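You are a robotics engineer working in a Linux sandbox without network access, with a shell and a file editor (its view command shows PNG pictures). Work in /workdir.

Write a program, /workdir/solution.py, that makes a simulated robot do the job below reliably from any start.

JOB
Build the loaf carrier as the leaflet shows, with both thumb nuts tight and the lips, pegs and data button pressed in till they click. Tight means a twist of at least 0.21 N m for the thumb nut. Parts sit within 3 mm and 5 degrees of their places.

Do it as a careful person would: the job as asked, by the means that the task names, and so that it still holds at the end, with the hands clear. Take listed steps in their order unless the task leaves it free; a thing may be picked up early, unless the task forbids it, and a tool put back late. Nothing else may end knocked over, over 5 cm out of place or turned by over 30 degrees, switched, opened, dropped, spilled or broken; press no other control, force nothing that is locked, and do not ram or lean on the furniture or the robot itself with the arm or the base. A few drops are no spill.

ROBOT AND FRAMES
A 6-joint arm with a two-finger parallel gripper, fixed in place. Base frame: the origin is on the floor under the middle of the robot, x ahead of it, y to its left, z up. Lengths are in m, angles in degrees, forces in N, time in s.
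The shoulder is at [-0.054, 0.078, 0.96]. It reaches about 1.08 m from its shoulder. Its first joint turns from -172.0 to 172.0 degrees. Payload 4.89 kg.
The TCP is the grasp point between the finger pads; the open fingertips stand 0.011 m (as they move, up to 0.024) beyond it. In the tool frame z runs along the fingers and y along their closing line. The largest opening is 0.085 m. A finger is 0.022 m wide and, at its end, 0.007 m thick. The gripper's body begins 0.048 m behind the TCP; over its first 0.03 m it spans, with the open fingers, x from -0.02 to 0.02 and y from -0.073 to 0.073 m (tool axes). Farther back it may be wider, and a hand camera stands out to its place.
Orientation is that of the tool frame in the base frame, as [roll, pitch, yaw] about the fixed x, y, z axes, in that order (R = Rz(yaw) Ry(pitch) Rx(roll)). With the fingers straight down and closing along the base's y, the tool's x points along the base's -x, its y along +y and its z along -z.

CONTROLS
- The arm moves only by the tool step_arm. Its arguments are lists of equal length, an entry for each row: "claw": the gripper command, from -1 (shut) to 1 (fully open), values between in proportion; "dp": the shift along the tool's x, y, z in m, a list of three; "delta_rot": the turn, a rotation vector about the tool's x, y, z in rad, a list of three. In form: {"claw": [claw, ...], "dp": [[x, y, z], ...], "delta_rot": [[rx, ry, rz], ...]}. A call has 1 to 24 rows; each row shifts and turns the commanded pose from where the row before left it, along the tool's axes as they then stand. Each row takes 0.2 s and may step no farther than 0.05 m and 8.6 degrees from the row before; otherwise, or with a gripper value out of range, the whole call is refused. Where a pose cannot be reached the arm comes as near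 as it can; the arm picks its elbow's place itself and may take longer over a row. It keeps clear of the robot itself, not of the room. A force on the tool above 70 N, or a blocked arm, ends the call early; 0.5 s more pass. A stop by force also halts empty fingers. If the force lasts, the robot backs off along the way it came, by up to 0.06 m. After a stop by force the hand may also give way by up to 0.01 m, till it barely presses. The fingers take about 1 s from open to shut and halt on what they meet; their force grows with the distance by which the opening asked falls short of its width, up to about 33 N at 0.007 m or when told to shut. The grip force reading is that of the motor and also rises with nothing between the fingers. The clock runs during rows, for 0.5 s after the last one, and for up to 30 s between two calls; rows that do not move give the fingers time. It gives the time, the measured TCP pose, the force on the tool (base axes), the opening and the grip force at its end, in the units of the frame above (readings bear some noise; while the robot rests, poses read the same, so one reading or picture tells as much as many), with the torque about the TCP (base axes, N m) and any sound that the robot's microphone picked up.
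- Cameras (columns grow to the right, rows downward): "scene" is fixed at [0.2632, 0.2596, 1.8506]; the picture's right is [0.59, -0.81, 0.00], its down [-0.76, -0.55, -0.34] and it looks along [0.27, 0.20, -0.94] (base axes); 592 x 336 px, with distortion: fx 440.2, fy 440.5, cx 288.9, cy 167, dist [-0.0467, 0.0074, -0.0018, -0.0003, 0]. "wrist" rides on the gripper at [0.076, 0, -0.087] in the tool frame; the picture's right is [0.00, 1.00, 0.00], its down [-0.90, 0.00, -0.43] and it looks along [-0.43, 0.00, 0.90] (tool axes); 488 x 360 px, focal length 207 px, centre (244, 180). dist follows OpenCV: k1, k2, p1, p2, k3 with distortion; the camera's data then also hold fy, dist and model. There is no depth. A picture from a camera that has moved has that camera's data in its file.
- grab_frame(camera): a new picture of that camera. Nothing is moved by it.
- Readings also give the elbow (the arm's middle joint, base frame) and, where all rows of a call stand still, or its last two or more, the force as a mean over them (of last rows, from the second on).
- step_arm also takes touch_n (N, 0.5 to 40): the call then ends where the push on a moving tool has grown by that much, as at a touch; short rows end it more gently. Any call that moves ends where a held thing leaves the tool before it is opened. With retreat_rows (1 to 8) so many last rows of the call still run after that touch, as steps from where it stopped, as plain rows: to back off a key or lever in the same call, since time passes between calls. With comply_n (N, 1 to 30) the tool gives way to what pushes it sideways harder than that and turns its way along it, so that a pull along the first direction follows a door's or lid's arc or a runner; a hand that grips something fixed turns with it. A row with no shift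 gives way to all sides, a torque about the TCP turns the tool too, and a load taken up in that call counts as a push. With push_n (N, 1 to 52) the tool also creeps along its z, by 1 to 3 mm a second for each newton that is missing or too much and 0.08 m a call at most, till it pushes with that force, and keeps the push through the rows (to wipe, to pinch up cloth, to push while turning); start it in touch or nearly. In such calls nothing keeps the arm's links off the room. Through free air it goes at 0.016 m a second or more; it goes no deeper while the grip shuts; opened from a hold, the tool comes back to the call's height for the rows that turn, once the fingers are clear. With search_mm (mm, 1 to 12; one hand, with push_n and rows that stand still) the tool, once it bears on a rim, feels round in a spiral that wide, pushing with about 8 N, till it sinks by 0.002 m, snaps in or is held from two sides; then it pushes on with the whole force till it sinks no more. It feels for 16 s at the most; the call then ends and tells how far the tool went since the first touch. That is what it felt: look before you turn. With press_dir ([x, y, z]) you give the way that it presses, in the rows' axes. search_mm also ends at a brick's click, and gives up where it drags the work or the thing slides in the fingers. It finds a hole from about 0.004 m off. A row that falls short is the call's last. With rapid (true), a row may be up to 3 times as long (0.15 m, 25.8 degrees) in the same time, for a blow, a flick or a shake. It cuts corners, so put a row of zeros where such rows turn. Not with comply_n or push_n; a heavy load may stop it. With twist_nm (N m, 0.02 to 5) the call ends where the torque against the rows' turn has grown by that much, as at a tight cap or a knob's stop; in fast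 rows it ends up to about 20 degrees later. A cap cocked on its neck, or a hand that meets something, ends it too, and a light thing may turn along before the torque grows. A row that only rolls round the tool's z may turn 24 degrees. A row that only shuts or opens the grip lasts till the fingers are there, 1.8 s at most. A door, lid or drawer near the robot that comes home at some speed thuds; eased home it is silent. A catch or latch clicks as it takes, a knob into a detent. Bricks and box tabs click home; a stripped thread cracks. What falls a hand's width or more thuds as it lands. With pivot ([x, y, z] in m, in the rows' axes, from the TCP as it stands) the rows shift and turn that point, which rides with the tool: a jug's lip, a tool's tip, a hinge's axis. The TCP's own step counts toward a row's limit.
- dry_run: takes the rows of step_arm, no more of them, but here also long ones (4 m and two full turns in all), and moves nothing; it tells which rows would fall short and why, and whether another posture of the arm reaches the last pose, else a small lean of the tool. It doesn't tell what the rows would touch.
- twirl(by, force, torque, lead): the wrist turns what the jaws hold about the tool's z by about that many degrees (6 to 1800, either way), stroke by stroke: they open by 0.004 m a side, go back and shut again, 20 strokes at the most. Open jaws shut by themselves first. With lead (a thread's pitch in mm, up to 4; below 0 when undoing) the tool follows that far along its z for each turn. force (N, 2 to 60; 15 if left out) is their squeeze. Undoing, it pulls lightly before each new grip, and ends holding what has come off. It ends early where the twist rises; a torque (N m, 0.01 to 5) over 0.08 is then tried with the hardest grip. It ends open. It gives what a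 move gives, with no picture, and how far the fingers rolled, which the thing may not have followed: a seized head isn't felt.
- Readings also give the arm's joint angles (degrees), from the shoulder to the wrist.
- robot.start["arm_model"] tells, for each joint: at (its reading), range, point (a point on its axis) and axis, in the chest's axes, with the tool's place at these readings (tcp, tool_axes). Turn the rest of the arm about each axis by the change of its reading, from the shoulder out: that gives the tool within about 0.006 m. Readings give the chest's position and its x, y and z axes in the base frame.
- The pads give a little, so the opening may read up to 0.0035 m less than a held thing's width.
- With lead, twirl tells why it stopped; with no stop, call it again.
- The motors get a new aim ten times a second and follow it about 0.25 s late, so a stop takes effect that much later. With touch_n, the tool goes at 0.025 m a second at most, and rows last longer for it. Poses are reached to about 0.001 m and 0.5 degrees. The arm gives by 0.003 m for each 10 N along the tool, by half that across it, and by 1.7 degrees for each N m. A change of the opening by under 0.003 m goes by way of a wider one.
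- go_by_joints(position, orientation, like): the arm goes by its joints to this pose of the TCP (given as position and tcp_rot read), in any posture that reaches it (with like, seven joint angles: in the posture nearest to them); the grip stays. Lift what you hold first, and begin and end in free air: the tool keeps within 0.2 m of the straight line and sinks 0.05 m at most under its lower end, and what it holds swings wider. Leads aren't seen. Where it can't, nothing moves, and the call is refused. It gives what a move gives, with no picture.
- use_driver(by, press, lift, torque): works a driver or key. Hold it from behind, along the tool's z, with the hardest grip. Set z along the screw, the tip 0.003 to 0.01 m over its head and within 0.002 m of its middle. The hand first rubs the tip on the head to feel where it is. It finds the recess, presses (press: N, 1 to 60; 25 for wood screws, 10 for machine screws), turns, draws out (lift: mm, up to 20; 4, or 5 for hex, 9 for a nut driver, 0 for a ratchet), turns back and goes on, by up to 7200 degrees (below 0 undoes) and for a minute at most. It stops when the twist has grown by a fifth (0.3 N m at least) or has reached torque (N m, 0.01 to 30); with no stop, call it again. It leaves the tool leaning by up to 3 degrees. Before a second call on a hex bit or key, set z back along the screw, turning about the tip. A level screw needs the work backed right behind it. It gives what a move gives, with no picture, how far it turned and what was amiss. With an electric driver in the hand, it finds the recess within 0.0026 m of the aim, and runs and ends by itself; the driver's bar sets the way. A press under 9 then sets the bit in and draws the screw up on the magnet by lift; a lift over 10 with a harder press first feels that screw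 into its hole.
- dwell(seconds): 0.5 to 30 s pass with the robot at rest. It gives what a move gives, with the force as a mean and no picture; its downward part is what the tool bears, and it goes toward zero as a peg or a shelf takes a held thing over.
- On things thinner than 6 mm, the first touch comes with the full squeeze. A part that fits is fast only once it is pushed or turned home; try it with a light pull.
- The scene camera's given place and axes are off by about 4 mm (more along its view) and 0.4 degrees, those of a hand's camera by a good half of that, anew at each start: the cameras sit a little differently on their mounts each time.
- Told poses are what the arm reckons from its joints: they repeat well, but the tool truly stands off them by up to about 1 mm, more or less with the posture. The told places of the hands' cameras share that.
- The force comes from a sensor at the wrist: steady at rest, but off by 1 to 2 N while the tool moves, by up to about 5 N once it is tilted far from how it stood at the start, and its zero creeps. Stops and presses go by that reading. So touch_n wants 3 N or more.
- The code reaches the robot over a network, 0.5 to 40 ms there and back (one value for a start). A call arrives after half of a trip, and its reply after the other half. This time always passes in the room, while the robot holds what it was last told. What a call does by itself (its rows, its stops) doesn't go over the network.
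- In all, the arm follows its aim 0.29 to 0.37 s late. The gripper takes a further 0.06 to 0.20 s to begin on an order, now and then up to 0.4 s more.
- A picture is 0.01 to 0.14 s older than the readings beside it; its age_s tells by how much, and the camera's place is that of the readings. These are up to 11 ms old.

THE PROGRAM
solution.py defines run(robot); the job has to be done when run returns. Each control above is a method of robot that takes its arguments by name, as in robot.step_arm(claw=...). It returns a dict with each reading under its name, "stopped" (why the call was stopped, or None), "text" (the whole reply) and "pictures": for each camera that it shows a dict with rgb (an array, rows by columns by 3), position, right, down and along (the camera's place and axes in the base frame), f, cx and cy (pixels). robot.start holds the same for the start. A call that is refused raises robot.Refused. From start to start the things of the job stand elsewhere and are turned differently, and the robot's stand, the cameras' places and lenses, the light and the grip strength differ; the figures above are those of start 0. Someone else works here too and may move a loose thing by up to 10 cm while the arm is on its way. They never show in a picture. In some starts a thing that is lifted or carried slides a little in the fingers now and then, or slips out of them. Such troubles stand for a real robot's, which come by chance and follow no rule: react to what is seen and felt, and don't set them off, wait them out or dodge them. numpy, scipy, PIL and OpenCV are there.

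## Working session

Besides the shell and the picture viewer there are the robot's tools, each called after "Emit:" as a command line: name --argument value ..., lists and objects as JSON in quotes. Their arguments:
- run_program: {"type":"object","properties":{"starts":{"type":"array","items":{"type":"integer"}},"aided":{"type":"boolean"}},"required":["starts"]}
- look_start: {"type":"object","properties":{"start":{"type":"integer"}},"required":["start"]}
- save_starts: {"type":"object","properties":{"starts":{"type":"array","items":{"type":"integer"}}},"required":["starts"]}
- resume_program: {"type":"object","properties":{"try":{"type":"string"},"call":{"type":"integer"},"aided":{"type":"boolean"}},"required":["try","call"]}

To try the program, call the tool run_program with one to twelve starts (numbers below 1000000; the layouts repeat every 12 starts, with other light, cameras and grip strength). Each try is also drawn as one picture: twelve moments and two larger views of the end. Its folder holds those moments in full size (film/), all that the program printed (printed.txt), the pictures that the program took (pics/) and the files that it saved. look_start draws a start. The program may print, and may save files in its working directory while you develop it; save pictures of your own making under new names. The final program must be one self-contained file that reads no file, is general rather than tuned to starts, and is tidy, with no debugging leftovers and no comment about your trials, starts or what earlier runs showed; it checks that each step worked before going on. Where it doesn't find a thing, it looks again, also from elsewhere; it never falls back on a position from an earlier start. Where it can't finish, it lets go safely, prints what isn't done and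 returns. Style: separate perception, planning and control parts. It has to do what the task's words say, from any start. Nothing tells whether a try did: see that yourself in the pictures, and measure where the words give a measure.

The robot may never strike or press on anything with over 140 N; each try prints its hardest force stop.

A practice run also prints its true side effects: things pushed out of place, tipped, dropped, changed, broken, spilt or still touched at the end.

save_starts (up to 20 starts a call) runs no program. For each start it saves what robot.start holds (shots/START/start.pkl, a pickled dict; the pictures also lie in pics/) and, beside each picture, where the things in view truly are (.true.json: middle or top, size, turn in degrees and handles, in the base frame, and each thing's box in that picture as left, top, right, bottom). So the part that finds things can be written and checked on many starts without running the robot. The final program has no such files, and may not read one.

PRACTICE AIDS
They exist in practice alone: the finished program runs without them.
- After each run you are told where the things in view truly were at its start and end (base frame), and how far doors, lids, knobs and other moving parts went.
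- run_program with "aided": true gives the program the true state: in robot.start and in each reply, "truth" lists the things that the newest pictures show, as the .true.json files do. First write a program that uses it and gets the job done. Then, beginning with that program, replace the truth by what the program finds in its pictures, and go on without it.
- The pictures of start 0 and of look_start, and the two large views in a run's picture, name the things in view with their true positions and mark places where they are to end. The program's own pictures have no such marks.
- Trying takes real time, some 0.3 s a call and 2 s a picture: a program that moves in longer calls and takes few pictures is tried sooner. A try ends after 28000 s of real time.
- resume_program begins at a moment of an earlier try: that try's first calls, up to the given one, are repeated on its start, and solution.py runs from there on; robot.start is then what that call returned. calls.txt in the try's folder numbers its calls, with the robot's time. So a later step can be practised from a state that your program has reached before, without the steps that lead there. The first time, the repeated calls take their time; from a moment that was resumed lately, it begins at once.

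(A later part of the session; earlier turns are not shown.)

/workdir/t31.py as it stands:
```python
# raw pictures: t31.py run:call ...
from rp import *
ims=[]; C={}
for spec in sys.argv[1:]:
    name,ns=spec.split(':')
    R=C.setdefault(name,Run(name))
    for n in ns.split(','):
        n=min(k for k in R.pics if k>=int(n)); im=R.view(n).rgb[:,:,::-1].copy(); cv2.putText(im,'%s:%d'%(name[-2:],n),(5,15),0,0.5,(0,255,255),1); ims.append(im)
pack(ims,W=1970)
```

```bash
cd /workdir && grep -n "Setback\|== \|found\|Stopping\|left the" runs/028_start110/log.txt | sed -n '1,200p' | cut -c1-190 | awk -F: '$1>430' | head -90
```

```text
433: found 
441:Setback: the rod meets something too early.
443:== t524 #275 REVIEW [691. 518. 756.]
444:== t524 #275 LOCATE_FLOOR
462: found 
493:Setback: the rod does not go in.
495:== t591 #307 REVIEW [615.  23. 756.]
512: found 
518:Setback: the rod has been put down unsteadily.
519:== t625 #320 REVIEW [886.  55. 710.]
531: found 
532:== t639 #329 CARRY rod [615.1  80.2 756. ] [ 0.  -0.   0.1] m0.69 -> floor cost 0.0 lean 0 open 28
536:Setback: the rod does not look as expected.
537:== t646 #331 REVIEW [614.  82. 814.]
564: found  (1.6s)
565:== t661 #339 SEARCH
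607: found  (6.0s)
650: found  (7.1s)
693: found  (6.2s)
694:Stopping: skip a rod is nowhere to be seen
695:== t876 #440 CARRY rail [454.8 425.8 751.9] [0. 0. 0.] m0.95 -> floor cost 0.2 lean 0 open 56
708:== DROPPED rail [545. 424. 904.] 3 5
710:Setback: a part has slipped in the fingers.
712:== t903 #451 REVIEW [544. 424. 904.]
713:== t903 #451 LOCATE_FLOOR
730: found rail [466.3 426.3 751.7] [ 0.   0.  -0.1] m0.95 (5.9s)
731:== t927 #465 CARRY rail [466.3 426.3 751.7] [ 0.   0.  -0.1] m0.95 -> floor cost 0.2 lean 0 open 56
766:== t963 #489 CARRY nut [400.2 276.6 739.7] [-0.  -0.  -2.8] m0.84 -> floor cost 0.0 lean 0 open 48
778:== DROPPED nut [696. 226. 948.] 14 16
780:Setback: a part has slipped in the fingers.
782:== t981 #499 REVIEW [694. 226. 948.]
783:== t981 #499 LOCATE_FLOOR
807: found nut [695.2 225.8 880.5] [ 0.  -0.   0.8] m0.80 (3.1s)
820:== t1030 #523 TIGHTEN nut [695.2 225.8 880.5] [ 0.  -0.   0.8] m0.82
823:== t1033 #525 CARRY nut [623.  -18.4 739.4] [ 0. -0. -0.] m0.80 -> floor cost 2.1 lean 0 open 48
849:== t1062 #541 TIGHTEN nut [690.4 617.8 880.5] [ 0.  -0.   0.7] m0.77
852:== t1065 #543 CARRY button [556.  281.1 746.9] [ 0. -0.  0.] m0.86 -> floor cost 0.0 lean 0 open 40
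856:Setback: the button does not look as expected.
857:== t1070 #545 REVIEW [557. 281. 751.]
858:== t1070 #545 LOCATE_FLOOR
881: found button [508.7 253.2 747.3] [   0.    44.9 -149. ] m0.85 (5.0s)
892:== t1115 #567 CARRY button [508.6 253.8 747.3] [   0.    44.9 -149.9] m0.88 -> floor cost 1.7 lean 15 open 40
904:== DROPPED button [697. 424. 979.] 8 10
906:Setback: a part has slipped in the fingers.
908:== t1133 #577 REVIEW [696. 424. 979.]
909:== t1133 #577 LOCATE_FLOOR
927: found button [687.1 411.8 763.6] [0. 0. 0.] m0.68 (4.2s)
938:== t1179 #599 RAKE button [686.6 411.8 763.6] [-0. -0.  0.] m0.68 by [-10.  11.   0.] force 12
940:Setback: there is no free way.
941:== t1211 #600 RAKE button [686.6 411.8 763.6] [-0. -0.  0.] m0.68 by [-10.  11.   0.] force 12
943:Setback: there is no free way.
944:== t1243 #601 RAKE button [686.6 411.8 763.6] [-0. -0.  0.] m0.68 by [-10.  11.   0.] force 12
946:Setback: there is no free way.
947:== t1274 #602 RAKE button [686.6 411.8 763.6] [-0. -0.  0.] m0.68 by [-10.  11.   0.] force 12
949:Setback: there is no free way.
950:== t1306 #603 RAKE button [686.6 411.8 763.6] [-0. -0.  0.] m0.68 by [-10.  11.   0.] force 12
952:Setback: there is no free way.
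953:== t1338 #604 RAKE button [686.6 411.8 763.6] [-0. -0.  0.] m0.68 by [-10.  11.   0.] force 12
955:Setback: there is no free way.
956:== t1370 #605 RAKE button [686.6 411.8 763.6] [-0. -0.  0.] m0.68 by [-10.  11.   0.] force 12
958:Setback: there is no free way.
959:== t1402 #606 RAKE button [686.6 411.8 763.6] [-0. -0.  0.] m0.68 by [-10.  11.   0.] force 12
961:Setback: there is no free way.
962:== t1434 #607 RAKE button [686.6 411.8 763.6] [-0. -0.  0.] m0.68 by [-10.  11.   0.] force 12
964:Setback: there is no free way.
965:== t1467 #608 RAKE button [686.6 411.8 763.6] [-0. -0.  0.] m0.68 by [-10.  11.   0.] force 12
967:Setback: there is no free way.
968:== t1500 #609 RAKE button [686.6 411.8 763.6] [-0. -0.  0.] m0.68 by [-10.  11.   0.] force 12
970:Setback: there is no free way.
971:== t1533 #610 RAKE button [686.6 411.8 763.6] [-0. -0.  0.] m0.68 by [-10.  11.   0.] force 12
973:Setback: there is no free way.
974:Stopping: skip the button could not be mounted
975:== t1565 #611 CARRY peg [423.2  80.5 747. ] [ 0.  -0.   0.3] m0.78 -> floor cost 0.4 lean 0 open 36
988:== DROPPED peg [692. 486. 962.] 13 15
990:Setback: a part has slipped in the fingers.
992:== t1614 #622 REVIEW [692. 487. 961.]
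993:== t1614 #622 LOCATE_FLOOR
1016: found peg [652.6 430.1 763.8] [-0.   0.  -0.3] m0.76 (3.8s)
1028:== t1660 #645 CARRY peg [652.7 430.1 763.8] [-0.   0.  -0.3] m0.79 -> floor cost 5.6 lean 25 open 30
1057:== t1699 #662 CARRY peg [402.5 150.1 747. ] [ 0. -0. -0.] m0.79 -> floor cost 0.0 lean 0 open 36
```

```bash
cd /workdir && sed -n '512,566p' runs/028_start110/log.txt | cut -c1-200 | grep -v " pic$"; python3 t31.py 028_start110:330,332,334,336,338,341,343,345
```

```text
 found 
  #316 t613 step_21  [832.2  50.9 905.4] [179.9, 43.0, -176.4] F[-1.0, -0.2, -0.1] T[0.06, -0.05, 0.11] w8.0  
  #317 t619 step_24 touch_n=4 [832.1  51.2 810.8] [-179.7, 43.5, -176.1] F[-0.7, 0.0, 0.5] T[0.05, -0.13, 0.08] w8.0  
  #318 t622 step_18 touch_n=4 [832.7  50.4 765.5] [179.9, 43.3, -176.4] F[-1.2, -0.1, 1.2] T[0.05, -0.18, 0.09] w8.0 stopped in row 14: touch 
  #319 t623 step_1  [832.6  50.4 765.5] [179.9, 43.3, -176.4] F[-1.5, 0.1, 0.3] T[0.03, -0.12, 0.07] w16.0  
  #320 t625 step_6  [802.1  48.6 798. ] [179.9, 43.3, -176.4] F[-1.1, 0.0, 0.1] T[0.05, -0.1, 0.07] w16.0  
Setback: the rod has been put down unsteadily.
== t625 #320 REVIEW [886.  55. 710.]
  #321 t627 step_6  [801.9  48.6 847. ] [179.9, 43.3, -176.4] F[-0.7, -0.2, -0.7] T[0.07, -0.14, 0.08] w16.0  
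  #322 t630 step_13  [903.   40.5 924.8] [179.9, 6.0, 139.0] F[-0.3, -0.3, 0.1] T[0.07, -0.08, 0.02] w85.2  
  #324 t633 step_10  [890.   54.9 818.2] [179.9, 30.0, -176.4] F[-0.8, -0.1, 0.6] T[0.05, -0.06, 0.07] w85.2  
  #326 t636 step_8  [926.2  76.6 816.5] [-180.0, 6.0, -151.1] F[-0.4, -0.1, 0.7] T[0.01, -0.06, 0.01] w85.2  
  #328 t639 step_14  [879.7  73.3 824.1] [-179.8, 19.0, -71.4] F[0.4, 0.1, 0.5] T[-0.03, 0.01, 0.01] w85.2  
 track rod [931.1  55.  670.2] [  0.4 -46.4   2.1] m0.36 TRUE-believed [21.8  3.  35.8] yaw -86.0 tilt 90
 reconsidered True rod [853.   51.5 746. ] [-4.3 90.   0. ] m0.69 TRUE-believed [0.2 0.1 0. ] yaw -86.0 tilt 90 (2.2s)
 found 
== t639 #329 CARRY rod [615.1  80.2 756. ] [ 0.  -0.   0.1] m0.69 -> floor cost 0.0 lean 0 open 28
  #330 t646 step_18  [615.6  81.5 908.7] [-179.7, 0.1, -179.8] F[0.0, -0.1, 1.0] T[0.04, -0.02, 0.01] w28.4  
 track rod [614.4  81.9 756. ] [ 0.  -0.   0.1] m0.34 TRUE-believed [19.6 17.1 -3. ] yaw -87.0 tilt 25
Setback: the rod does not look as expected.
== t646 #331 REVIEW [614.  82. 814.]
  #332 t650 step_15  [618.8  16.7 981.1] [-180.0, -5.7, 93.5] F[0.2, 0.1, 0.6] T[0.01, -0.01, -0.01] w85.2  
  #334 t654 step_12  [556.  134.9 935.3] [179.9, 42.2, 138.1] F[-0.6, -0.1, 0.3] T[0.11, -0.02, 0.13] w85.2  
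  #336 t657 step_10  [650.3  72.6 921.9] [-179.9, 6.0, 163.6] F[0.0, -0.3, 0.5] T[0.08, -0.01, 0.02] w85.2  
  #338 t661 step_16  [616.2  85.4 926.7] [-180.0, 18.8, -116.9] F[-0.2, 0.1, 0.8] T[-0.01, -0.04, 0.01] w85.2  
 track rod [616.2  80.8 756. ] [ 0.  -0.   0.1] m0.30 TRUE-believed [17.8 18.2 -3. ] yaw -87.0 tilt 25
 reconsidered False rod [616.2  80.8 756. ] [ 0.  -0.   0.1] m0.30 TRUE-believed [17.8 18.2 -3. ] yaw -87.0 tilt 25
 track rod [615.2 138.2 756. ] [ 0.  -0.   0.1] m0.65 TRUE-believed [-0.2 -0.2  0. ] yaw -90.0 tilt 0
 reconsidered True rod [615.2 138.2 756. ] [ 0.  -0.   0.1] m0.65 TRUE-believed [-0.2 -0.2  0. ] yaw -90.0 tilt 0
 track rod [675.2  22.4 756. ] [ 0.  -0.   0.1] m0.75 TRUE-believed [-0.2 -0.4  0. ] yaw -90.0 tilt 0
 reconsidered True rod [675.2  22.4 756. ] [ 0.  -0.   0.1] m0.75 TRUE-believed [-0.2 -0.4  0. ] yaw -90.0 tilt 0
 track rod [675.3  80.3 755.9] [0.  0.  0.1] m0.65 TRUE-believed [-0.3 -0.3  0.1] yaw -90.0 tilt 0
 reconsidered True rod [675.3  80.3 755.9] [0.  0.  0.1] m0.65 TRUE-believed [-0.3 -0.3  0.1] yaw -90.0 tilt 0
 track rod [674.9 138.5 755.9] [ 0.  -0.   0.1] m0.67 TRUE-believed [ 0.1 -0.5  0.1] yaw -90.0 tilt 0
 reconsidered True rod [674.9 138.5 755.9] [ 0.  -0.   0.1] m0.67 TRUE-believed [ 0.1 -0.5  0.1] yaw -90.0 tilt 0
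 track nut [623.  -18.4 739.4] [ 0. -0. -0.] m0.80 TRUE-believed [-0.  -0.6  0.1] yaw -115.0 tilt 0
 reconsidered True nut [623.  -18.4 739.4] [ 0. -0. -0.] m0.80 TRUE-believed [-0.  -0.6  0.1] yaw -115.0 tilt 0
 height None rod [615.1  22.7 755.9] [-0. -0. -0.] m0.16 TRUE-believed [59.9 -0.7  0.1] yaw -90.0 tilt 0
 height 0.6 rod [615.1  80.7 755.9] [-0. -0. -0.] m0.30 TRUE-believed [18.9 18.3 -2.9] yaw -87.0 tilt 25
 height None rod [692.  453.8 756.5] [ 0.  -0.   0.8] m0.04 TRUE-believed [ -17.  -315.8   -0.5] yaw -90.0 tilt 0
 height None rod [692.8 389.8 756.5] [ 0.  -0.   0.8] m0.00 TRUE-believed [ -17.8 -251.8   -0.5] yaw -90.0 tilt 0
 height None rod [693.7 325.8 756.4] [ 0.  -0.   0.8] m0.05 TRUE-believed [ -18.7 -187.8   -0.4] yaw -90.0 tilt 0
 height None rod [694.5 261.9 756.4] [ 0.  -0.   0.8] m0.15 TRUE-believed [ -19.5 -123.8   -0.4] yaw -90.0 tilt 0
 found  (1.6s)
== t661 #339 SEARCH
  #340 t670 step_23  [ 573.8 -145.   961.5] [179.9, -6.1, 90.8] F[0.3, 0.4, 0.6] T[-0.07, 0.02, 0.01] w85.2  
```

```bash
cd /workdir && cat src/50_reach.py src/65_strategy.py
```

```text
# ======================================================================
# Planning, part 1: what the arm can reach and where it can pass
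# ======================================================================

class Chain:
    """Closed-form kinematics of the arm, in the elbow-up posture that it starts in."""

    ELBOW_FOLD = 150.0      # folded further, or with the wrist nearer the column than ...
    COLUMN_ROOM = 0.13      # ... this, the arm meets itself

    def __init__(self, start):
        model = start['arm_model']
        real = [i for i, axis in enumerate(model['axis']) if any(axis)]
        points, axes = np.array(model['point'])[real], unit(np.array(model['axis'])[real])
        across = lambda d: np.linalg.norm(d - (d @ axes[1]) * axes[1])
        self.base = points[0] + start['chest position']
        self.upper, self.fore = across(points[2] - points[1]), across(points[3] - points[2])
        self.offset = (points[4] - points[0]) @ axes[1]
        self.wrist = (points[4] - points[5]) @ axes[4]
        self.hand = (model['tcp'] - points[4]) @ axes[5]
        limits = np.array(model['range'])[real] + (4.0, -4.0)
        limits[2, 1], limits[4] = self.ELBOW_FOLD, (20.0, 160.0)
        self.limits = np.radians(limits)

    @staticmethod
    def _plane(q1):
        """The unit vectors along and across the arm's plane."""
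        c, s = np.cos(q1), np.sin(q1)
        return np.stack([c, s, 0 * c], -1), np.stack([-s, c, 0 * c], -1)

    def joints(self, poses):
        """Joint angles for tool poses, and the reach to spare (negative: not reachable)."""
        poses = np.reshape(poses, (-1, 4, 4))
        dot = lambda a, b: (a * b).sum(axis=1)
        x, z = poses[:, :3, 0], poses[:, :3, 2]
        centre = poses[:, :3, 3] - self.hand * z - self.base
        radius = np.maximum(np.hypot(centre[:, 0], centre[:, 1]), self.offset)
        q1 = np.arctan2(centre[:, 1], centre[:, 0]) - np.arcsin(self.offset / radius)
        u, v = self._plane(q1)
        n = unit(np.cross(z, v))
        out, up = dot(centre - self.wrist * n, u), (centre - self.wrist * n)[:, 2]
        far = np.hypot(out, up)
        q3 = np.arccos(np.clip((far ** 2 - self.upper ** 2 - self.fore ** 2)
                               / (2 * self.upper * self.fore), -1, 1))
        q2 = np.arctan2(out, up) - np.arctan2(self.fore * np.sin(q3),
                                              self.upper + self.fore * np.cos(q3))
        q4 = wrap(q2 + q3 - np.arctan2(dot(n, u), n[:, 2]), 2 * np.pi) + np.pi / 2
        q5 = np.arccos(np.clip(dot(z, v), -1, 1))
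        q6 = np.arctan2(-dot(x, np.cross(z, n)), -dot(x, n))
        q = np.stack([q1, q2, q3, q4, q5, q6], 1)
        inside = (q > self.limits[:, 0]) & (q < self.limits[:, 1])
        inside[:, 2] = q3 < self.limits[2, 1]
        fine = inside.all(axis=1) & (out > self.COLUMN_ROOM)
        return q, np.where(fine, self.upper + self.fore - far, -1.0)

    def spare(self, poses):
        return self.joints(poses)[1]

    def _links(self, q):
        u, v = self._plane(q[:, 0])
        way = lambda a: np.sin(a)[:, None] * u + np.cos(a)[:, None] * Z
        pitch = q[:, 1] + q[:, 2] - q[:, 3] + np.pi / 2
        elbow = self.base + self.upper * way(q[:, 1])
        end = elbow + self.fore * way(q[:, 1] + q[:, 2])
        z = np.sin(q[:, 4:5]) * way(pitch + np.pi / 2) + np.cos(q[:, 4:5]) * v
        return elbow, end, v, way(pitch), z

    def poses(self, q):
        _, end, v, n, z = self._links(q)
        x = -np.cos(q[:, 5:]) * n - np.sin(q[:, 5:]) * np.cross(z, n)
        T = np.tile(np.eye(4), (len(q), 1, 1))
        T[:, :3, :3] = np.stack([x, np.cross(z, x), z], 2)
        T[:, :3, 3] = end + self.offset * v + self.wrist * n + self.hand * z
        return T

    BALL = 0.052

    def balls(self, q):
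        """Centres of balls that cover the forearm and the wrist."""
        elbow, end, v, n, z = self._links(q)
        centre = end + self.offset * v + self.wrist * n
        chain = [elbow + s * (end - elbow) for s in np.linspace(0.3, 1, 7)]
        chain += [end + s * v for s in (-0.02, 0.05, 0.1, 0.15)]
        chain += [centre + s * n for s in (-0.125, -0.05, 0.02)]
        chain += [centre + s * z for s in (-0.025, 0.03, 0.07)]
        return np.stack(chain, 1)


class Cloud:
    """Points on a moving body, in bundles so that the far ones are dismissed at once."""

    def __init__(self, points, cell=0.025):
        self.points = points
        self.label = np.unique(np.floor(points / cell), axis=0, return_inverse=True)[1].ravel()
        count = np.bincount(self.label)
        self.centres = np.stack([np.bincount(self.label, c) / count for c in points.T], 1)
        self.radii = np.zeros(len(count))
        np.maximum.at(self.radii, self.label,
                      np.linalg.norm(points - self.centres[self.label], axis=1))
        self.middle = points.mean(axis=0)
        self.size = np.linalg.norm(points - self.middle, axis=1).max()

    def clearance(self, T, solids, enough):
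        """The least distance to the solids with the body at T, capped at `enough`."""
        solids = solids.near(apply(T, self.middle), self.size + enough)
        close = solids.distances(apply(T, self.centres)) - self.radii < enough
        if not close.any():
            return enough
        points = apply(T, self.points[close.any(axis=0)[self.label]])
        return min(enough, solids.subset(close.any(axis=1)).distance(points).min())


@lru_cache(maxsize=64)
def _hand_cloud(opening):
    fingers = finger_solids(opening)
    slim = fingers.frames[:, 2, 3] > fingertip_z(opening) - 0.03
    return Cloud(np.vstack([fingers.subset(slim).skin(0.004), fingers.subset(~slim).skin(0.007),
                            PALM.skin(0.009), CAMERA_BODY.skin(0.007)]))


def hand_cloud(opening):
    return _hand_cloud(round(float(opening), 3))


@lru_cache(maxsize=None)
def part_cloud(kind):
    return Cloud(SHAPES[kind].skin)


LEAST_SPARE = 0.004


class Space:
    """The free space for the hand, with a given opening and load, among some things."""

    def __init__(self, chain, things, opening, load=None):
        self.chain, self.hand, self.load = chain, hand_cloud(opening), load
        self.solids = Solids.join([BENCH] + [t.solids() for t in things if t is not load])

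    def opened(self, opening):
        other = copy.copy(self)
        other.hand = hand_cloud(opening)
        return other

    def clearance(self, tool, enough, with_load=True):
        q, spare = self.chain.joints(tool)
        if spare[0] < 0:
            return -1.0
        arm = self.solids.distance(self.chain.balls(q)[0]).min() - self.chain.BALL
        least = min(arm, self.hand.clearance(tool, self.solids, enough))
        if self.load is not None and with_load:
            cloud = part_cloud(self.load.kind)
            least = min(least, cloud.clearance(tool @ self.load.grip, self.solids, enough))
        return least

    def passes(self, path, wanted):
        order = np.argsort((np.arange(len(path)) + 4) % 8, kind='stable')
        return all(self.clearance(path[i], wanted + 1e-4) >= wanted for i in order)

    @staticmethod
    def line(start, goal, step=0.008):
        distance, angle = gap(start, goal)
        count = int(max(distance / step, angle / 3, 1)) + 1
        return [blend(start, goal, s) for s in np.linspace(0, 1, count + 1)[1:]]

    def arc(self, start, goal):
        """The way on which all joints turn evenly."""
        (a, b), _ = self.chain.joints([start, goal])
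        count = int(max(np.abs(b - a) @ (0.8, 0.6, 0.5, 0.3, 0.3, 0.2) / 0.012,
                        np.degrees(np.abs(b - a).max()) / 3)) + 2
        return list(self.chain.poses(a + np.linspace(0, 1, count + 1)[1:-1, None] * (b - a))) + [goal]

    def climb(self, tool, height=0.42, step=0.007):
        """Poses upward from a pose, each drawn in or out as far as the arm's reach asks."""
        inward = unit((self.chain.base - tool[:3, 3]) * (1, 1, 0))
        draws, path = np.r_[0:0.3:0.003, 0:-0.2:-0.003], [tool]
        least = min(0.012, self.chain.spare(tool)[0]) - 1e-6
        for rise in np.arange(step, height + step / 2, step):
            poses = np.tile(tool, (len(draws), 1, 1))
            poses[:, :3, 3] += rise * Z + draws[:, None] * inward
            poses = poses[self.chain.spare(poses) > least]
            if not len(poses) or gap(poses[0], path[-1])[0] > 0.04:
                break
            path.append(poses[0])
        return path

    def direct(self, start, goal):
        """The way that turns the tool as the arc does, but keeps the TCP on a straight line."""
        arc = self.arc(start, goal)
        points = np.linspace(start[:3, 3], goal[:3, 3], len(arc) + 1)[1:]
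        path = [pose(point, T[:3, :3]) for point, T in zip(points, arc)]
        return path if self.chain.spare(path).min() > LEAST_SPARE else arc

    def _margin(self, tool):
        """The room that is asked for on the way to or from a pose."""
        return float(min(0.005, self.clearance(tool, 0.006) - 0.001))

    def way_out(self, tool):
        """Poses that lead from a pose up into the open, stepping aside first if need be,
        each with the room round it."""
        asides = [-0.045 * tool[:3, 2]] + [r * turn(Z, a) @ X for r in (0.012, 0.03)
                                           for a in range(0, 360, 60)]
        margin, ways = self._margin(tool), []
        for path in itertools.chain([[]], (self.line(tool, shifted(tool, by)) for by in asides)):
            path = [tool] + path
            path += self.climb(path[-1])[1:]
            room = list(itertools.takewhile(margin.__le__, (self.clearance(T, 0.05) for T in path)))
            ways.append((path, room))
            if len(room) == len(path) or max(room, default=0) > 0.04:
                break
        return max(ways, key=lambda way: max(way[1], default=0))

    def route(self, start, goal):
        """Poses from start to goal: up, across and down again, no higher than need be.
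        None if there is no way."""
        distance, angle = gap(start, goal)
        if (distance < 0.07 and angle < 40
                and self.passes(self.line(start, goal), min(self._margin(start), self._margin(goal)))):
            return self.line(start, goal)
        (up, down), rooms = zip(self.way_out(start), self.way_out(goal))
        crossings = (self.direct, self.arc) if self.load else (self.arc,)
        for wanted, crossing in itertools.product((0.04, 0.025, 0.012), crossings):
            stops = [[i for i in range(0, len(room), 4) if room[i] >= wanted] for room in rooms]
            for i, j in sorted(itertools.product(*stops), key=sum):
                across = crossing(up[i], down[j])
                if self.passes(across, wanted):
                    return up[1:i + 1] + across + down[:j][::-1]
        return None


def facing(yaw, lean=0.0):
    """The tool's orientation with the fingers down and leaning toward `yaw`;
    the camera rides on the opposite side."""
    return turn(Z, yaw) @ turn(Y, -lean) @ np.diag([-1.0, 1.0, -1.0])


# ======================================================================
# Planning, part 3: what to move next, and where to
# ======================================================================

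EASY = 4.0              # the cost of a move that is not worth preparing for
SKEWS = (0, 5, -5, 10, -10, 15, -15, 20, -20, 30, -30)
GYRATION = 0.044        # m^2; how the floor shares a pull between sliding and turning

Drag = namedtuple('Drag', 'rod shift poses')


def rank(thing):
    """The quarter turns that a part needs to be upright; half a turn more if it leans."""
    up = thing.T[2, :3]
    if thing.kind in ROUND:
        up = np.array([np.hypot(*up[:2]), 0, abs(up[2]) if thing.kind == 'rod' else up[2]])
    angle, turns = min((angle_between(up, way), turns) for way, turns in RESTS[thing.kind] + [(Z, 0)])
    return turns + 0.5 * (angle > 6)


def dragged(T, point, shift, step=0.004):
    """The floor's poses while one of its points is pulled along a straight line."""
    count = int(np.linalg.norm(shift) / step) + 1
    for _ in range(count):
        side = np.cross(Z, T[:3, :3] @ point)
        spin = side @ shift / count / (GYRATION + side @ side)
        T = shifted(turned(T, Z, np.degrees(spin)), shift / count - spin * side)
        yield T


class Strategy:
    """Decides on the next move."""

    def __init__(self, planner, scene):
        self.planner, self.scene, self.chain = planner, scene, planner.chain

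    @staticmethod
    def carrier(scene, kind):
        return Site(scene.floor, scene.free_places(kind), ENTRY[kind])

    def toward_carrier(self, kind):
        """A move that mounts a part of a kind or prepares for that; None if there is none."""
        site, hard = self.carrier(self.scene, kind), []
        things = sorted(self.scene.loose(kind), key=lambda t: (len(t.failed), rank(t), self._far(t.p)))
        for thing in self.scene.loose(*PLACES):
            if inside_rim(self.scene.floor, thing.middle[:2]) > -0.003 and thing.middle[2] > LOW:
                move = thing.kind == kind and self._mounting(thing, site) or self.parking(thing)
                if move:
                    return move
        for thing in things:
            move = self._mounting(thing, site)
            if move and move.cost < EASY:
                return move
            hard += [move] if move else []
        best = min(hard, key=lambda m: m.cost, default=None)
        if best and best.cost < 1.5 * EASY:
            return best
        in_the_way = (other for thing in things for other in self.burdens(thing) or self.neighbours(thing))
        rightings = (self.parking(thing, upright=True) for thing in things if rank(thing))
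        moves = itertools.chain(map(self.parking, in_the_way), rightings, [best], map(self.parking, things))
        return next(filter(None, moves), None)

    def _mounting(self, thing, site):
        if self.burdens(thing) or (thing.kind == 'nut' and rank(thing)):
            return None
        return self.planner.move(thing, site, MOUNTING_HOLDS)

    def _far(self, point):
        return np.linalg.norm((point - self.chain.base)[:2])

    def _small(self, without):
        return [t for t in self.scene.loose('lip', 'rod', *STUBBY) if t is not without]

    def burdens(self, thing):
        """The small parts that lie on a thing."""
        lifted = Thing(thing.kind, shifted(thing.T, 0.006 * Z))
        return [t for t in self._small(thing) if t.middle[2] > thing.middle[2]
                and overlap(t, [lifted]) > overlap(t, [thing]) + 0.0015]

    def neighbours(self, thing):
        """The small parts so near a thing that they may be in the fingers' way."""
        return [t for t in self._small(thing) if t.kind != 'rod'
                and thing.solids().distance(apply(t.T, t.shape.skin)).min() < 0.025]

    # ---- setting parts aside --------------------------------------------

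    def parking(self, thing, upright=False):
        """A move to a place where a part is easier to take, or None."""
        sites = self.parking_sites(thing, 0 if upright else int(np.ceil(rank(thing))))
        for skews, site in itertools.product([(0,)] + [SKEWS] * (not upright), sites):
            move = self.planner.move(thing, site, skews=skews)
            if move:
                return move
        return None

    def parking_sites(self, thing, most_turns=2):
        """Empty slots of its rack, then free spots of the bench; the more upright the sooner."""
        rack, slots = self.scene.free_slots(thing.kind)
        near = [T for T in slots if self._far(apply(rack.T, T[:3, 3])) < max(0.88, self._far(thing.p) - 0.09)]
        sites = [Site(rack, near, min(ENTRY[thing.kind], 0.012))] if near else []
        spots = self.free_spots(thing)
        for turns in range(most_turns + 1):
            ups = [up for up, r in RESTS[thing.kind] if r == turns]
            goals = [resting(thing.kind, up, spot, yaw) for spot in spots for up in ups
                     for yaw in ((0,) if is_upright_round(thing.kind, up) else range(0, 360, 45))]
            if turns:
                goals = list(itertools.islice((T for T in goals if self._can_right(thing, T)), 8))
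            sites += [Site(None, goals, 0.0)] if goals else []
        return sites

    def _can_right(self, thing, T):
        """Tells whether a part that rests at T can be taken with the lean for a quarter turn."""
        there = Thing(thing.kind, T)
        planner = Planner(self.chain, [t for t in self.scene.things if t is not thing])
        holds = [h for h in HOLDS[thing.kind] if abs(h.lean - 45) < 1 or rank(there) > 1]
        return any(planner.pick(there, hold, EASY) for hold in holds[:40])

    def free_spots(self, thing, least=0.02):
        """Spots of the bench within easy reach that have room round them now and later."""
        scene = self.scene
        size = np.linalg.norm(thing.shape.skin - thing.shape.middle, axis=1).max()
        points = scene.bench.mean(axis=0)[0] + grid((0.6, 0.02), (1.0, 0.02))
        reach = np.linalg.norm(points - self.chain.base[:2], axis=1)
        edge = np.array([within(scene.bench, p) for p in points])
        usable = (reach > 0.36) & (reach < 0.78) & (edge > size + 0.035)
        points, edge = points[usable], edge[usable]
        solids = Solids.join([t.solids() for t in scene.things if t is not thing] + [self.swept()])
        room = np.min([solids.distance(np.column_stack([points, np.full(len(points), z)]))
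                       for z in (LOW, LOW + 0.05)], axis=0) - size
        merit = (np.minimum(room, 0.07) + 0.3 * np.minimum(edge, 0.25)
                 - 0.04 * np.linalg.norm(points - thing.middle[:2], axis=1))
        spots = []
        for i in np.argsort(-merit):
            if room[i] > least and len(spots) < 4 and all(np.linalg.norm(points[i] - s) > 0.06
                                                          for s in spots):
                spots.append(points[i])
        return spots

    def emptiest_spot(self, thing):
        return next(iter(self.free_spots(thing, -1.0)), thing.middle[:2])

    # ---- parts that cannot be taken where they lie ------------------------

    def stroke(self, thing):
        """How to draw a part into the open, or None. Now and then it is the second best way."""
        strokes = (self.planner.stroke(thing, shift) for shift in self._shifts_to_open(thing))
        found = list(itertools.islice(filter(None, strokes), 2 if thing.strokes % 4 == 3 else 1))
        return found[-1] if found else None

    def _shifts_to_open(self, thing):
        """Shifts that give a part more room or bring it nearer, the best first."""
        skin = apply(thing.T, thing.shape.skin)
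        solids = Solids.join(t.solids() for t in self.scene.things if t is not thing)
        walls = solids.subset(solids.tops() > skin[:, 2].min() + 0.004).near(thing.middle, 0.35)
        least, options = min(walls.distance(skin).min(), 0.002) - 0.0015, []

        def merit(shift):
            point = thing.middle + shift
            return (min(walls.distance(skin + shift).min(), 0.04) - 0.5 * max(self._far(point) - 0.75, 0)
                    - 2 * max(0.08 - within(self.scene.bench, point), 0) - 0.05 * np.linalg.norm(shift))

        for angle in (90, 270) if rolls(thing) else range(0, 360, 30):
            way = turn(Z, heading(thing.T[:3, 2]) + angle) @ X
            free = list(itertools.takewhile(lambda shift: walls.distance(skin + shift).min() > least,
                                            np.arange(0.005, 0.09, 0.005)[:, None] * way))
            options += [max(free[2:], key=merit)] if free[2:] else []
        gains = [shift for shift in options if merit(shift) > merit(np.zeros(3))]
        return sorted(gains or options, key=merit, reverse=True)

    # ---- looking ahead --------------------------------------------------

    def _upright_reach(self, point):
        return self.chain.spare(pose(point, facing(heading(point - self.chain.base))))[0]

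    def _nut_reach(self, floor):
        """The reach to spare for turning each nut from straight above."""
        return [self._upright_reach(apply(floor, np.add(p, (0, 0, 0.03 + BACK_OFF)))) for p in PLACES['nut']]

    def drag(self):
        """How to pull the floor by a tie rod till both are within reach; None if they are."""
        floor = self.scene.floor
        now = self._nut_reach(floor.T)
        if min(now) > 0.006:
            return None
        rod = np.array(PLACES['nut'][np.argmin(now)]) * (1, 1, 0)
        fixed = Solids.join(t.solids() for t in self.scene.loose(*FIXTURES[1:], 'rest'))
        rim = floor.shape.solids.subset([0]).skin(0.01)
        wanted = min(0.006, fixed.distance(apply(floor.T, rim)).min() - 0.001)
        best, least = None, np.inf
        for angle in range(100, 261, 10):
            way, poses = floor.T[:3, :3] @ turn(Z, angle) @ X, []
            for T in dragged(floor.T, rod, 0.14 * way):
                if fixed.distance(apply(T, rim)).min() < wanted:
                    break
                poses.append(T)
                shift, spin = gap(floor.T, T)
                cost = shift + 0.002 * spin + 20 * max(0.013 - min(self._nut_reach(T)), 0)
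                if cost < least:
                    best, least = Drag(rod, apply(T, rod) - apply(floor.T, rod), list(poses)), cost
        return best

    def swept(self):
        """The room that the floor takes up on its way to where it is to end."""
        drag, plate = self.drag(), SHAPES['floor'].solids.subset([0])
        return Solids.join(plate.moved(T) for T in (drag.poses if drag else ()))

    def in_floors_way(self):
        swept = self.swept()
        return [t for t in self._small(None) if t.p[2] < LOW - 0.002
                and swept.distance(apply(t.T, t.shape.skin)).min() < 0.012]

    def shut_in_later(self, thing):
        """Tells whether a nut, peg or button will be hard to mount once the fence stands."""
        kinds = ('lip', 'divider', 'end plate', 'rod', 'rail')
        later = Scene([t for t in self.scene.things if t.kind not in kinds and t.place is None])
        for kind in kinds:
            later.things += [Thing(kind, self.scene.floor.T @ pose(p)) for p in PLACES[kind]]
        planner, site = Planner(self.chain, later.things), self.carrier(later, thing.kind)
        if rank(thing) and thing.kind == 'nut':
            site = Site(None, [resting('nut', Z, spot) for spot in self.free_spots(thing)], 0.0)
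            return planner.move(thing, site, bound=2 * EASY) is None
        return planner.move(thing, site, MOUNTING_HOLDS, bound=1.5 * EASY) is None
```

View /workdir/v/a.png

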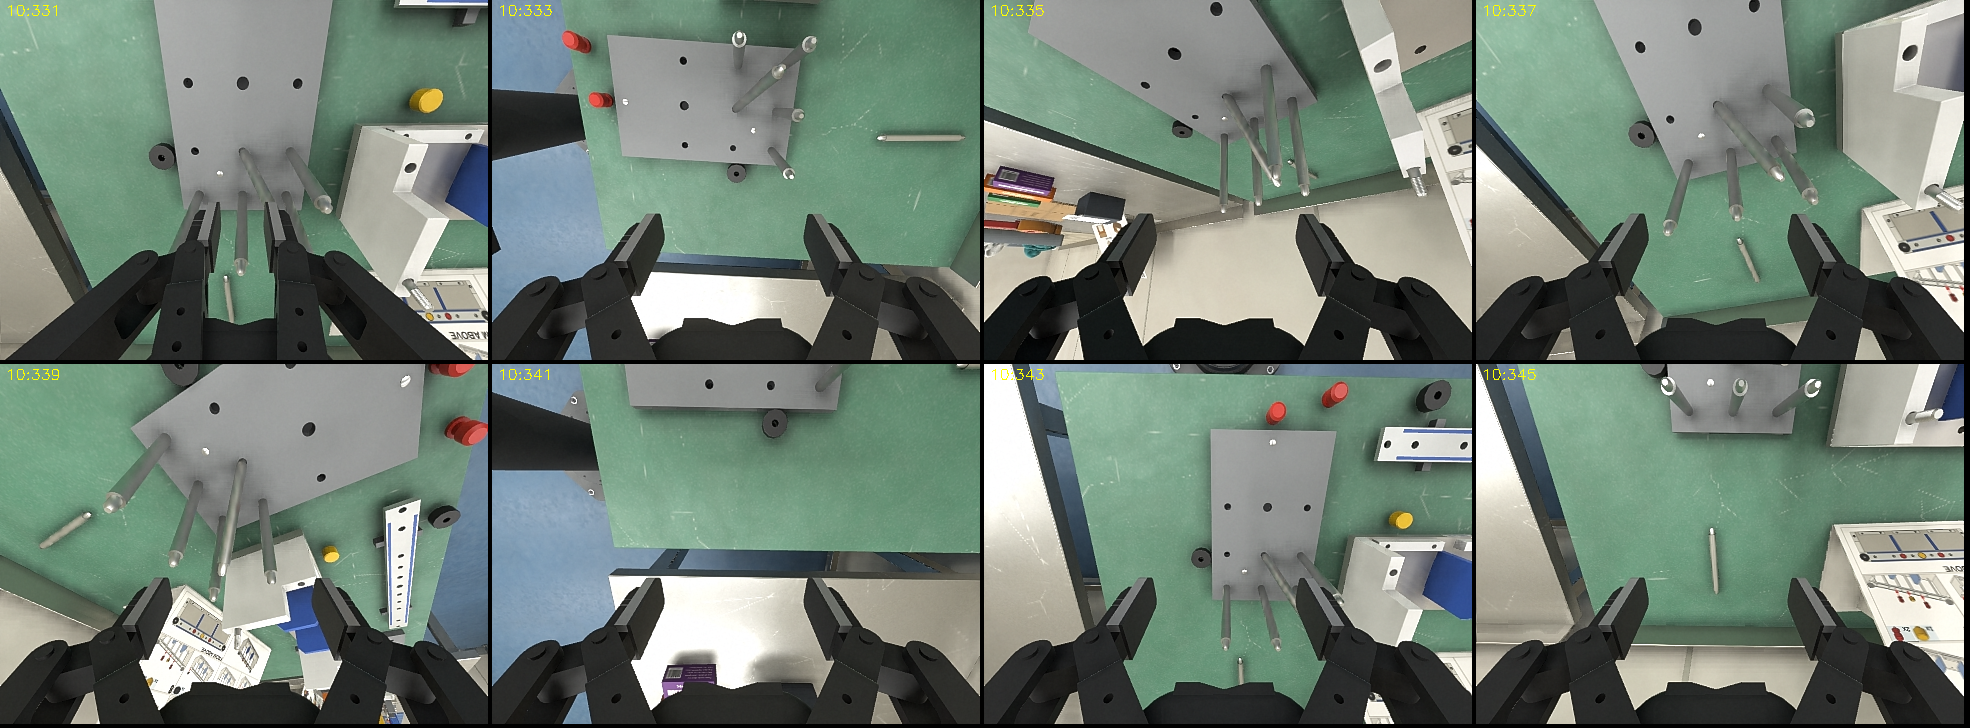

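```bash
cd /workdir && for s in 112 114; do echo "#### $s"; grep "Setback\|== \|found\|Stopping" runs/028_start$s/log.txt | grep -v "LOCATE_FLOOR\|REVIEW" | tr -s ' ' | cut -c1-150 | awk '/DROPPED/{f=1} f' ; done | head -190
```

```text
#### 112
== DROPPED lip [642. 498. 841.] 2 4
Setback: a part has slipped in the fingers.
 found lip [633.4 500.2 739.8] [ 0. -0. 53.9] m0.92 (2.0s)
== t148 #69 CARRY lip [633.4 500.2 739.8] [ 0. -0. 53.9] m0.92 -> floor cost 0.2 lean 0 open 30
== t179 #87 CARRY lip [628.4 616.6 740.3] [ 0. -0. 78.6] m0.88 -> floor cost 2.8 lean 0 open 24
== t204 #103 CARRY lip [926.2 125.8 739.5] [ -0. -0. -90.9] m0.89 -> floor cost 0.1 lean 0 open 30
== t230 #118 PULL [-49. -28. -0.]
== t254 #132 PULL [-29. -13. -0.]
== t280 #146 PULL [-15. -4. -0.]
== t304 #160 CARRY divider [590.6 680.1 755.9] [-0. -0. -0.] m0.77 -> floor cost 0.1 lean 0 open 26
== t329 #176 CARRY divider [590.5 760.4 756. ] [ 0. -0. 0.4] m0.79 -> floor cost 0.6 lean 15 open 26
== t361 #194 CARRY end plate [760.2 680.2 744. ] [0. 0. 0.1] m0.00 -> floor cost 0.7 lean 35 open 32
== t397 #212 CARRY end plate [760.4 760.1 744. ] [-0. -0. -0.] m0.00 -> plate rack cost 5.0 lean 55 open 32
== t423 #228 CARRY end plate [607.8 718.8 756. ] [-0. -0. -1.] m0.75 -> floor cost 0.4 lean 7 open 32
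== t458 #247 CARRY rod [715.5 29.7 756. ] [ 0. -0. 0.2] m0.63 -> floor cost 0.0 lean 0 open 28
== DROPPED rod [ 723. 112. 1042.] 5 7
Setback: a part has slipped in the fingers.
 found (3.6s)
== t501 #271 SEARCH
 found rod [1092.1 1001.1 746. ] [-179.8 90. 0. ] m0.51 (5.8s)
== t575 #305 CARRY rod [715.6 -28.3 756. ] [ 0. -0. 0.2] m0.72 -> floor cost 0.0 lean 0 open 28
== t607 #321 CARRY rod [775.2 -28.4 756. ] [-0. -0. 0.2] m0.74 -> floor cost 0.0 lean 0 open 28
== t634 #337 CARRY rod [775.4 29.5 756. ] [-0. -0. 0.2] m0.65 -> floor cost 0.0 lean 0 open 28
== t658 #352 CARRY rod [775.2 87.6 756. ] [ 0. -0. 0.2] m0.65 -> floor cost 0.0 lean 0 open 28
== t682 #368 CARRY rod [686.7 131.2 761.9] [74.2 90. 0. ] m0.58 -> rod rack cost 8.4 lean 55 open 28
Setback: the rod has slid in the fingers.
 found 
== t791 #414 CARRY rod [714.5 -27.6 755.9] [ 0. -0. -15.1] m0.69 -> floor cost 0.1 lean 0 open 28
Setback: the rod could not be taken where it lay.
 found 
Setback: the rod could not be taken where it lay.
 found 
Setback: the rod could not be taken where it lay.
 found 
Setback: the rod could not be taken where it lay.
 found 
Setback: the rod could not be taken where it lay.
 found 
Setback: the rod could not be taken where it lay.
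 found 
Setback: the rod could not be taken where it lay.
 found 
Setback: the rod could not be taken where it lay.
 found 
Setback: the rod could not be taken where it lay.
 found 
Setback: the rod could not be taken where it lay.
 found 
Setback: the rod could not be taken where it lay.
 found 
Setback: the rod could not be taken where it lay.
 found 
Setback: the rod could not be taken where it lay.
 found 
Setback: the rod could not be taken where it lay.
 found 
Setback: the rod could not be taken where it lay.
 found 
Setback: the rod could not be taken where it lay.
Stopping: skip the rod could not be mounted
== t816 #431 CARRY rail [555.3 375.3 751.8] [ 0. 0. -0.] m0.95 -> floor cost 0.3 lean 0 open 56
== DROPPED rail [615. 372. 914.] 3 5
Setback: a part has slipped in the fingers.
 found rail [557.2 375.3 751.8] [ 0. 0. -0.2] m0.95 (5.5s)
== t882 #455 CARRY rail [557.2 375.3 751.8] [ 0. 0. -0.2] m0.95 -> floor cost 0.3 lean 0 open 56
== t928 #483 CARRY nut [514.3 208.1 739.3] [-0. -0. -3.4] m0.79 -> floor cost 0.1 lean 0 open 48
== DROPPED nut [794. 171. 962.] 10 12
Setback: a part has slipped in the fingers.
 found nut [758.8 254.4 756.3] [ 0. -0. 3.2] m0.70 (2.5s)
== t989 #515 CARRY nut [820.3 -63.4 739.4] [0. 0. 0.3] m0.83 -> floor cost 0.0 lean 0 open 48
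== t1039 #530 TIGHTEN nut [794.5 170.6 880.6] [ 0. -0. 7.7] m0.74
Setback: the nut could not be taken where it lay.
 found (3.0s)
== t1098 #546 RAKE nut [758.8 254.1 756.3] [ 0. -0. 3.2] m0.79 by [-20. -2. 0.] force 12
Setback: the nut could not be taken where it lay.
 found (3.1s)
Setback: the nut could not be taken where it lay.
 found (3.2s)
== t1234 #582 RAKE nut [739.7 253.2 756.2] [-0. -0. 3.1] m0.81 by [ -8. -13. 0.] force 12
Setback: the nut could not be taken where it lay.
 found (3.0s)
== t1315 #604 RAKE nut [732.1 240.7 756.7] [-0. -0. 1.8] m0.85 by [ 23. -13. 0.] force 0
Setback: the nut could not be taken where it lay.
 found (3.5s)
== t1388 #624 RAKE nut [752.4 226. 756.6] [-0. -0. 1.4] m0.84 by [-15. 2. 0.] force 12
Setback: the nut could not be taken where it lay.
 found (3.4s)
== t1465 #645 RAKE nut [740.2 227.9 756.3] [-0. -0. 3.6] m0.85 by [-5. 14. 0.] force 12
Setback: the nut could not be taken where it lay.
 found (2.8s)
Setback: the nut could not be taken where it lay.
 found (3.5s)
Setback: the nut could not be taken where it lay.
Stopping: dev limit
#### 114
== DROPPED lip [691. 532. 814.] 5 7
Setback: a part has slipped in the fingers.
 found lip [655.4 528.1 746.4] [-13.2 -90. 0. ] m0.80 (2.7s)
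== t160 #75 CARRY lip [851.9 441.7 739.5] [ 0. -0. 5.4] m0.85 -> floor cost 0.8 lean 7 open 30
== t183 #91 CARRY lip [835.9 648.1 740. ] [-0. -0. 86.4] m0.84 -> floor cost 11.6 lean 35 open 20
== t214 #108 CARRY lip [655.4 528.1 746.3] [ 54.6 -90. -67.8] m0.80 -> bench cost 5.8 lean 90 open 32
== t248 #125 CARRY lip [821.9 -99.8 788. ] [ -90. 0. -180.] m0.89 -> floor cost 2.7 lean 25 open 30
Setback: the lip does not click.
 found 
== t334 #170 PRESS lip [696.2 276.8 756.4] [ 0. -0. 1.1] m0.86
== t344 #174 CARRY lip [695.5 277.1 757.6] [ 0. -0. 1.1] m0.86 -> floor cost 0.3 lean 0 open 30
Setback: the lip does not click.
 found 
== t417 #218 PRESS lip [695.3 276.4 756.5] [ 0. -0. 1.1] m0.82
== t428 #222 CARRY lip [695.7 277.3 757.7] [ 0. -0. 1.1] m0.84 -> floor cost 0.3 lean 0 open 30
Setback: the lip does not click.
 found 
== t503 #266 PRESS lip [695.6 276.5 756.5] [-0. -0. 1.1] m0.80
== t514 #270 PULL [-82. -16. -0.]
== t541 #284 CARRY divider [589.8 730.1 755.9] [ 0. -0. 0.1] m0.75 -> floor cost 0.4 lean 7 open 26
== DROPPED divider [632. 597. 902.] 7 9
Setback: a part has slipped in the fingers.
 found divider [667. 681.9 756.1] [ 91.1 -15.5 83.3] m0.73 (19.4s)
== t624 #317 CARRY divider [589.2 810. 756. ] [0. 0. 0.6] m0.75 -> floor cost 0.9 lean 35 open 26
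== t651 #333 CARRY divider [666.7 681.5 756. ] [ 91.1 -15.5 83.6] m0.72 -> bench cost 16.3 lean 120 open 85
== t683 #350 CARRY divider [ 799.6 -131.7 744.9] [ 90. 0. 135.4] m0.67 -> bench cost 8.2 lean 70 open 85
== t713 #367 CARRY divider [ 823.8 -109.8 750.9] [ 0. -0. -0.1] m0.77 -> floor cost 0.1 lean 0 open 26
== t742 #384 CARRY end plate [759.3 730.1 743.9] [ 0. -0. 0.3] m0.00 -> floor cost 1.5 lean 55 open 32
== t777 #403 CARRY end plate [759.5 810.1 744. ] [-0. -0. 0.2] m0.00 -> plate rack cost 11.4 lean 55 open 48
== t805 #420 CARRY end plate [608.1 770.6 756. ] [ 0. -0. 0.1] m0.60 -> floor cost 0.5 lean 25 open 32
== t842 #439 CARRY rod [715.3 22. 756. ] [-0. -0. 0.2] m0.65 -> floor cost 0.0 lean 0 open 28
== DROPPED rod [734. 492. 939.] 16 18
Setback: a part has slipped in the fingers.
 found rod [652.8 555.3 762.6] [-15.6 90. 0. ] m0.62 (3.6s)
== t904 #472 CARRY rod [653.2 554.9 762.6] [-0.2 90. 17. ] m0.60 -> rod rack cost 19.2 lean 70 open 22
Setback: the rod is not between the fingers.
 found 
== t949 #493 CARRY rod [668.4 523. 762.6] [-39.8 90. 0. ] m0.63 -> rod rack cost 14.0 lean 70 open 28
Setback: the rod keeps moving in the fingers.
Setback: the rod is not seen as it was put.
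 found 
== t1011 #527 CARRY rod [715.1 80.3 755.9] [-0. -0. 0.2] m0.60 -> floor cost 0.0 lean 0 open 28
== t1042 #543 CARRY rod [715.5 138. 756. ] [-0. -0. 0.2] m0.64 -> floor cost 0.0 lean 0 open 28
== t1067 #559 CARRY rod [775.3 22.2 756. ] [-0. -0. 0.2] m0.54 -> floor cost 0.0 lean 0 open 28
== t1094 #575 CARRY rod [775.1 80.2 756. ] [-0. -0. 0.2] m0.50 -> floor cost 0.0 lean 0 open 28
== t1120 #591 CARRY rod [775.3 137.9 756. ] [-0. -0. 0.2] m0.65 -> floor cost 0.1 lean 0 open 28
Setback: the rod does not look as expected.
 found 
== t1139 #601 CARRY rod [775.2 138.4 756. ] [-0. -0. 0.2] m0.53 -> floor cost 0.1 lean 0 open 28
== t1166 #617 CARRY rod [705.9 -12.4 761.9] [-167.3 90. 0. ] m0.57 -> rod rack cost 7.7 lean 55 open 28
== t1195 #633 CARRY rod [713.9 22.4 755.9] [ -0. -0. -14.9] m0.66 -> floor cost 0.1 lean 0 open 28
== t1221 #649 INSPECT_CARRIER
== t1247 #663 CARRY rail [554.9 424.8 752. ] [-0. 0. -0.] m0.93 -> floor cost 0.3 lean 0 open 56
== t1287 #691 CARRY nut [523.3 143.5 739.8] [ 0. -0. 4.8] m0.76 -> floor cost 1.3 lean 0 open 48
== DROPPED nut [711. 187. 954.] 6 8
Setback: a part has slipped in the fingers.
 found (4.2s)
== t1332 #715 SEARCH
 found nut [559.5 250.7 756.3] [180. 89.6 -65.4] m0.58 (3.2s)
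== t1419 #757 CARRY nut [553.2 -9.5 743.4] [ -0. 35.1 -84.4] m0.68 -> bench cost 0.8 lean 7 open 48
== t1448 #774 CARRY nut [822.3 -87.4 740. ] [ 0. -0. -15.] m0.71 -> floor cost 0.0 lean 0 open 48
== t1471 #789 TIGHTEN nut [798.7 206.4 880.7] [-0. -0. 12.6] m0.70
== t1474 #791 CARRY nut [559.1 250.8 755.1] [-67.4 -90. 0. ] m0.57 -> bench cost 3.9 lean 45 open 48
== t1505 #809 CARRY nut [821.2 -86.8 740. ] [ 0. -0. -15.] m0.67 -> floor cost 1.2 lean 0 open 48
== t1533 #825 TIGHTEN nut [713.3 589.4 880.7] [-0. -0. 12.7] m0.68
== t1536 #827 CARRY button [661.1 -54.2 747.5] [-0. -0. 0.] m0.79 -> floor cost 0.0 lean 0 open 40
== DROPPED button [692. 89. 901.] 4 6
Setback: a part has slipped in the fingers.
 found button [ 672.8 -170.5 756. ] [-180. 0. -180.] m0.80
== t1584 #854 CARRY button [ 673. -171.9 755.9] [ 180. 0. -174.] m0.81 -> bench cost 9.5 lean 150 open 40
== t1610 #870 CARRY button [686.1 -83.6 751.8] [ -0.7 -90. 45.4] m0.79 -> rod rack cost 3.7 lean 25 open 40
== t1641 #887 CARRY button [640.4 79.5 755.9] [-0. -0. 0.1] m0.74 -> floor cost 0.0 lean 0 open 40
== t1665 #904 CARRY peg [853.3 106.4 747.2] [ 0. -0. 0.1] m0.63 -> floor cost 0.0 lean 0 open 36
== DROPPED peg [791. 304. 993.] 8 10
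Setback: a part has slipped in the fingers.
 found peg [871.7 192. 768.1] [180. 0. 180.] m0.50 (3.6s)
== t1728 #936 CARRY peg [895.5 5.6 747. ] [-0. -0. 0.] m0.70 -> floor cost 0.0 lean 0 open 36
== t1759 #953 CARRY peg [885.8 189.7 757.6] [180. 67.6 -16.8] m0.67 -> bench cost 14.0 lean 120 open 26
== t1786 #969 CARRY peg [829.5 -78.8 750. ] [ 178.5 -90. -134.5] m0.64 -> rod rack cost 7.1 lean 45 open 36
== t1812 #985 CARRY peg [640.9 21.4 755.9] [ -0. -0. -14.9] m0.69 -> floor cost 0.0 lean 0 open 36
```

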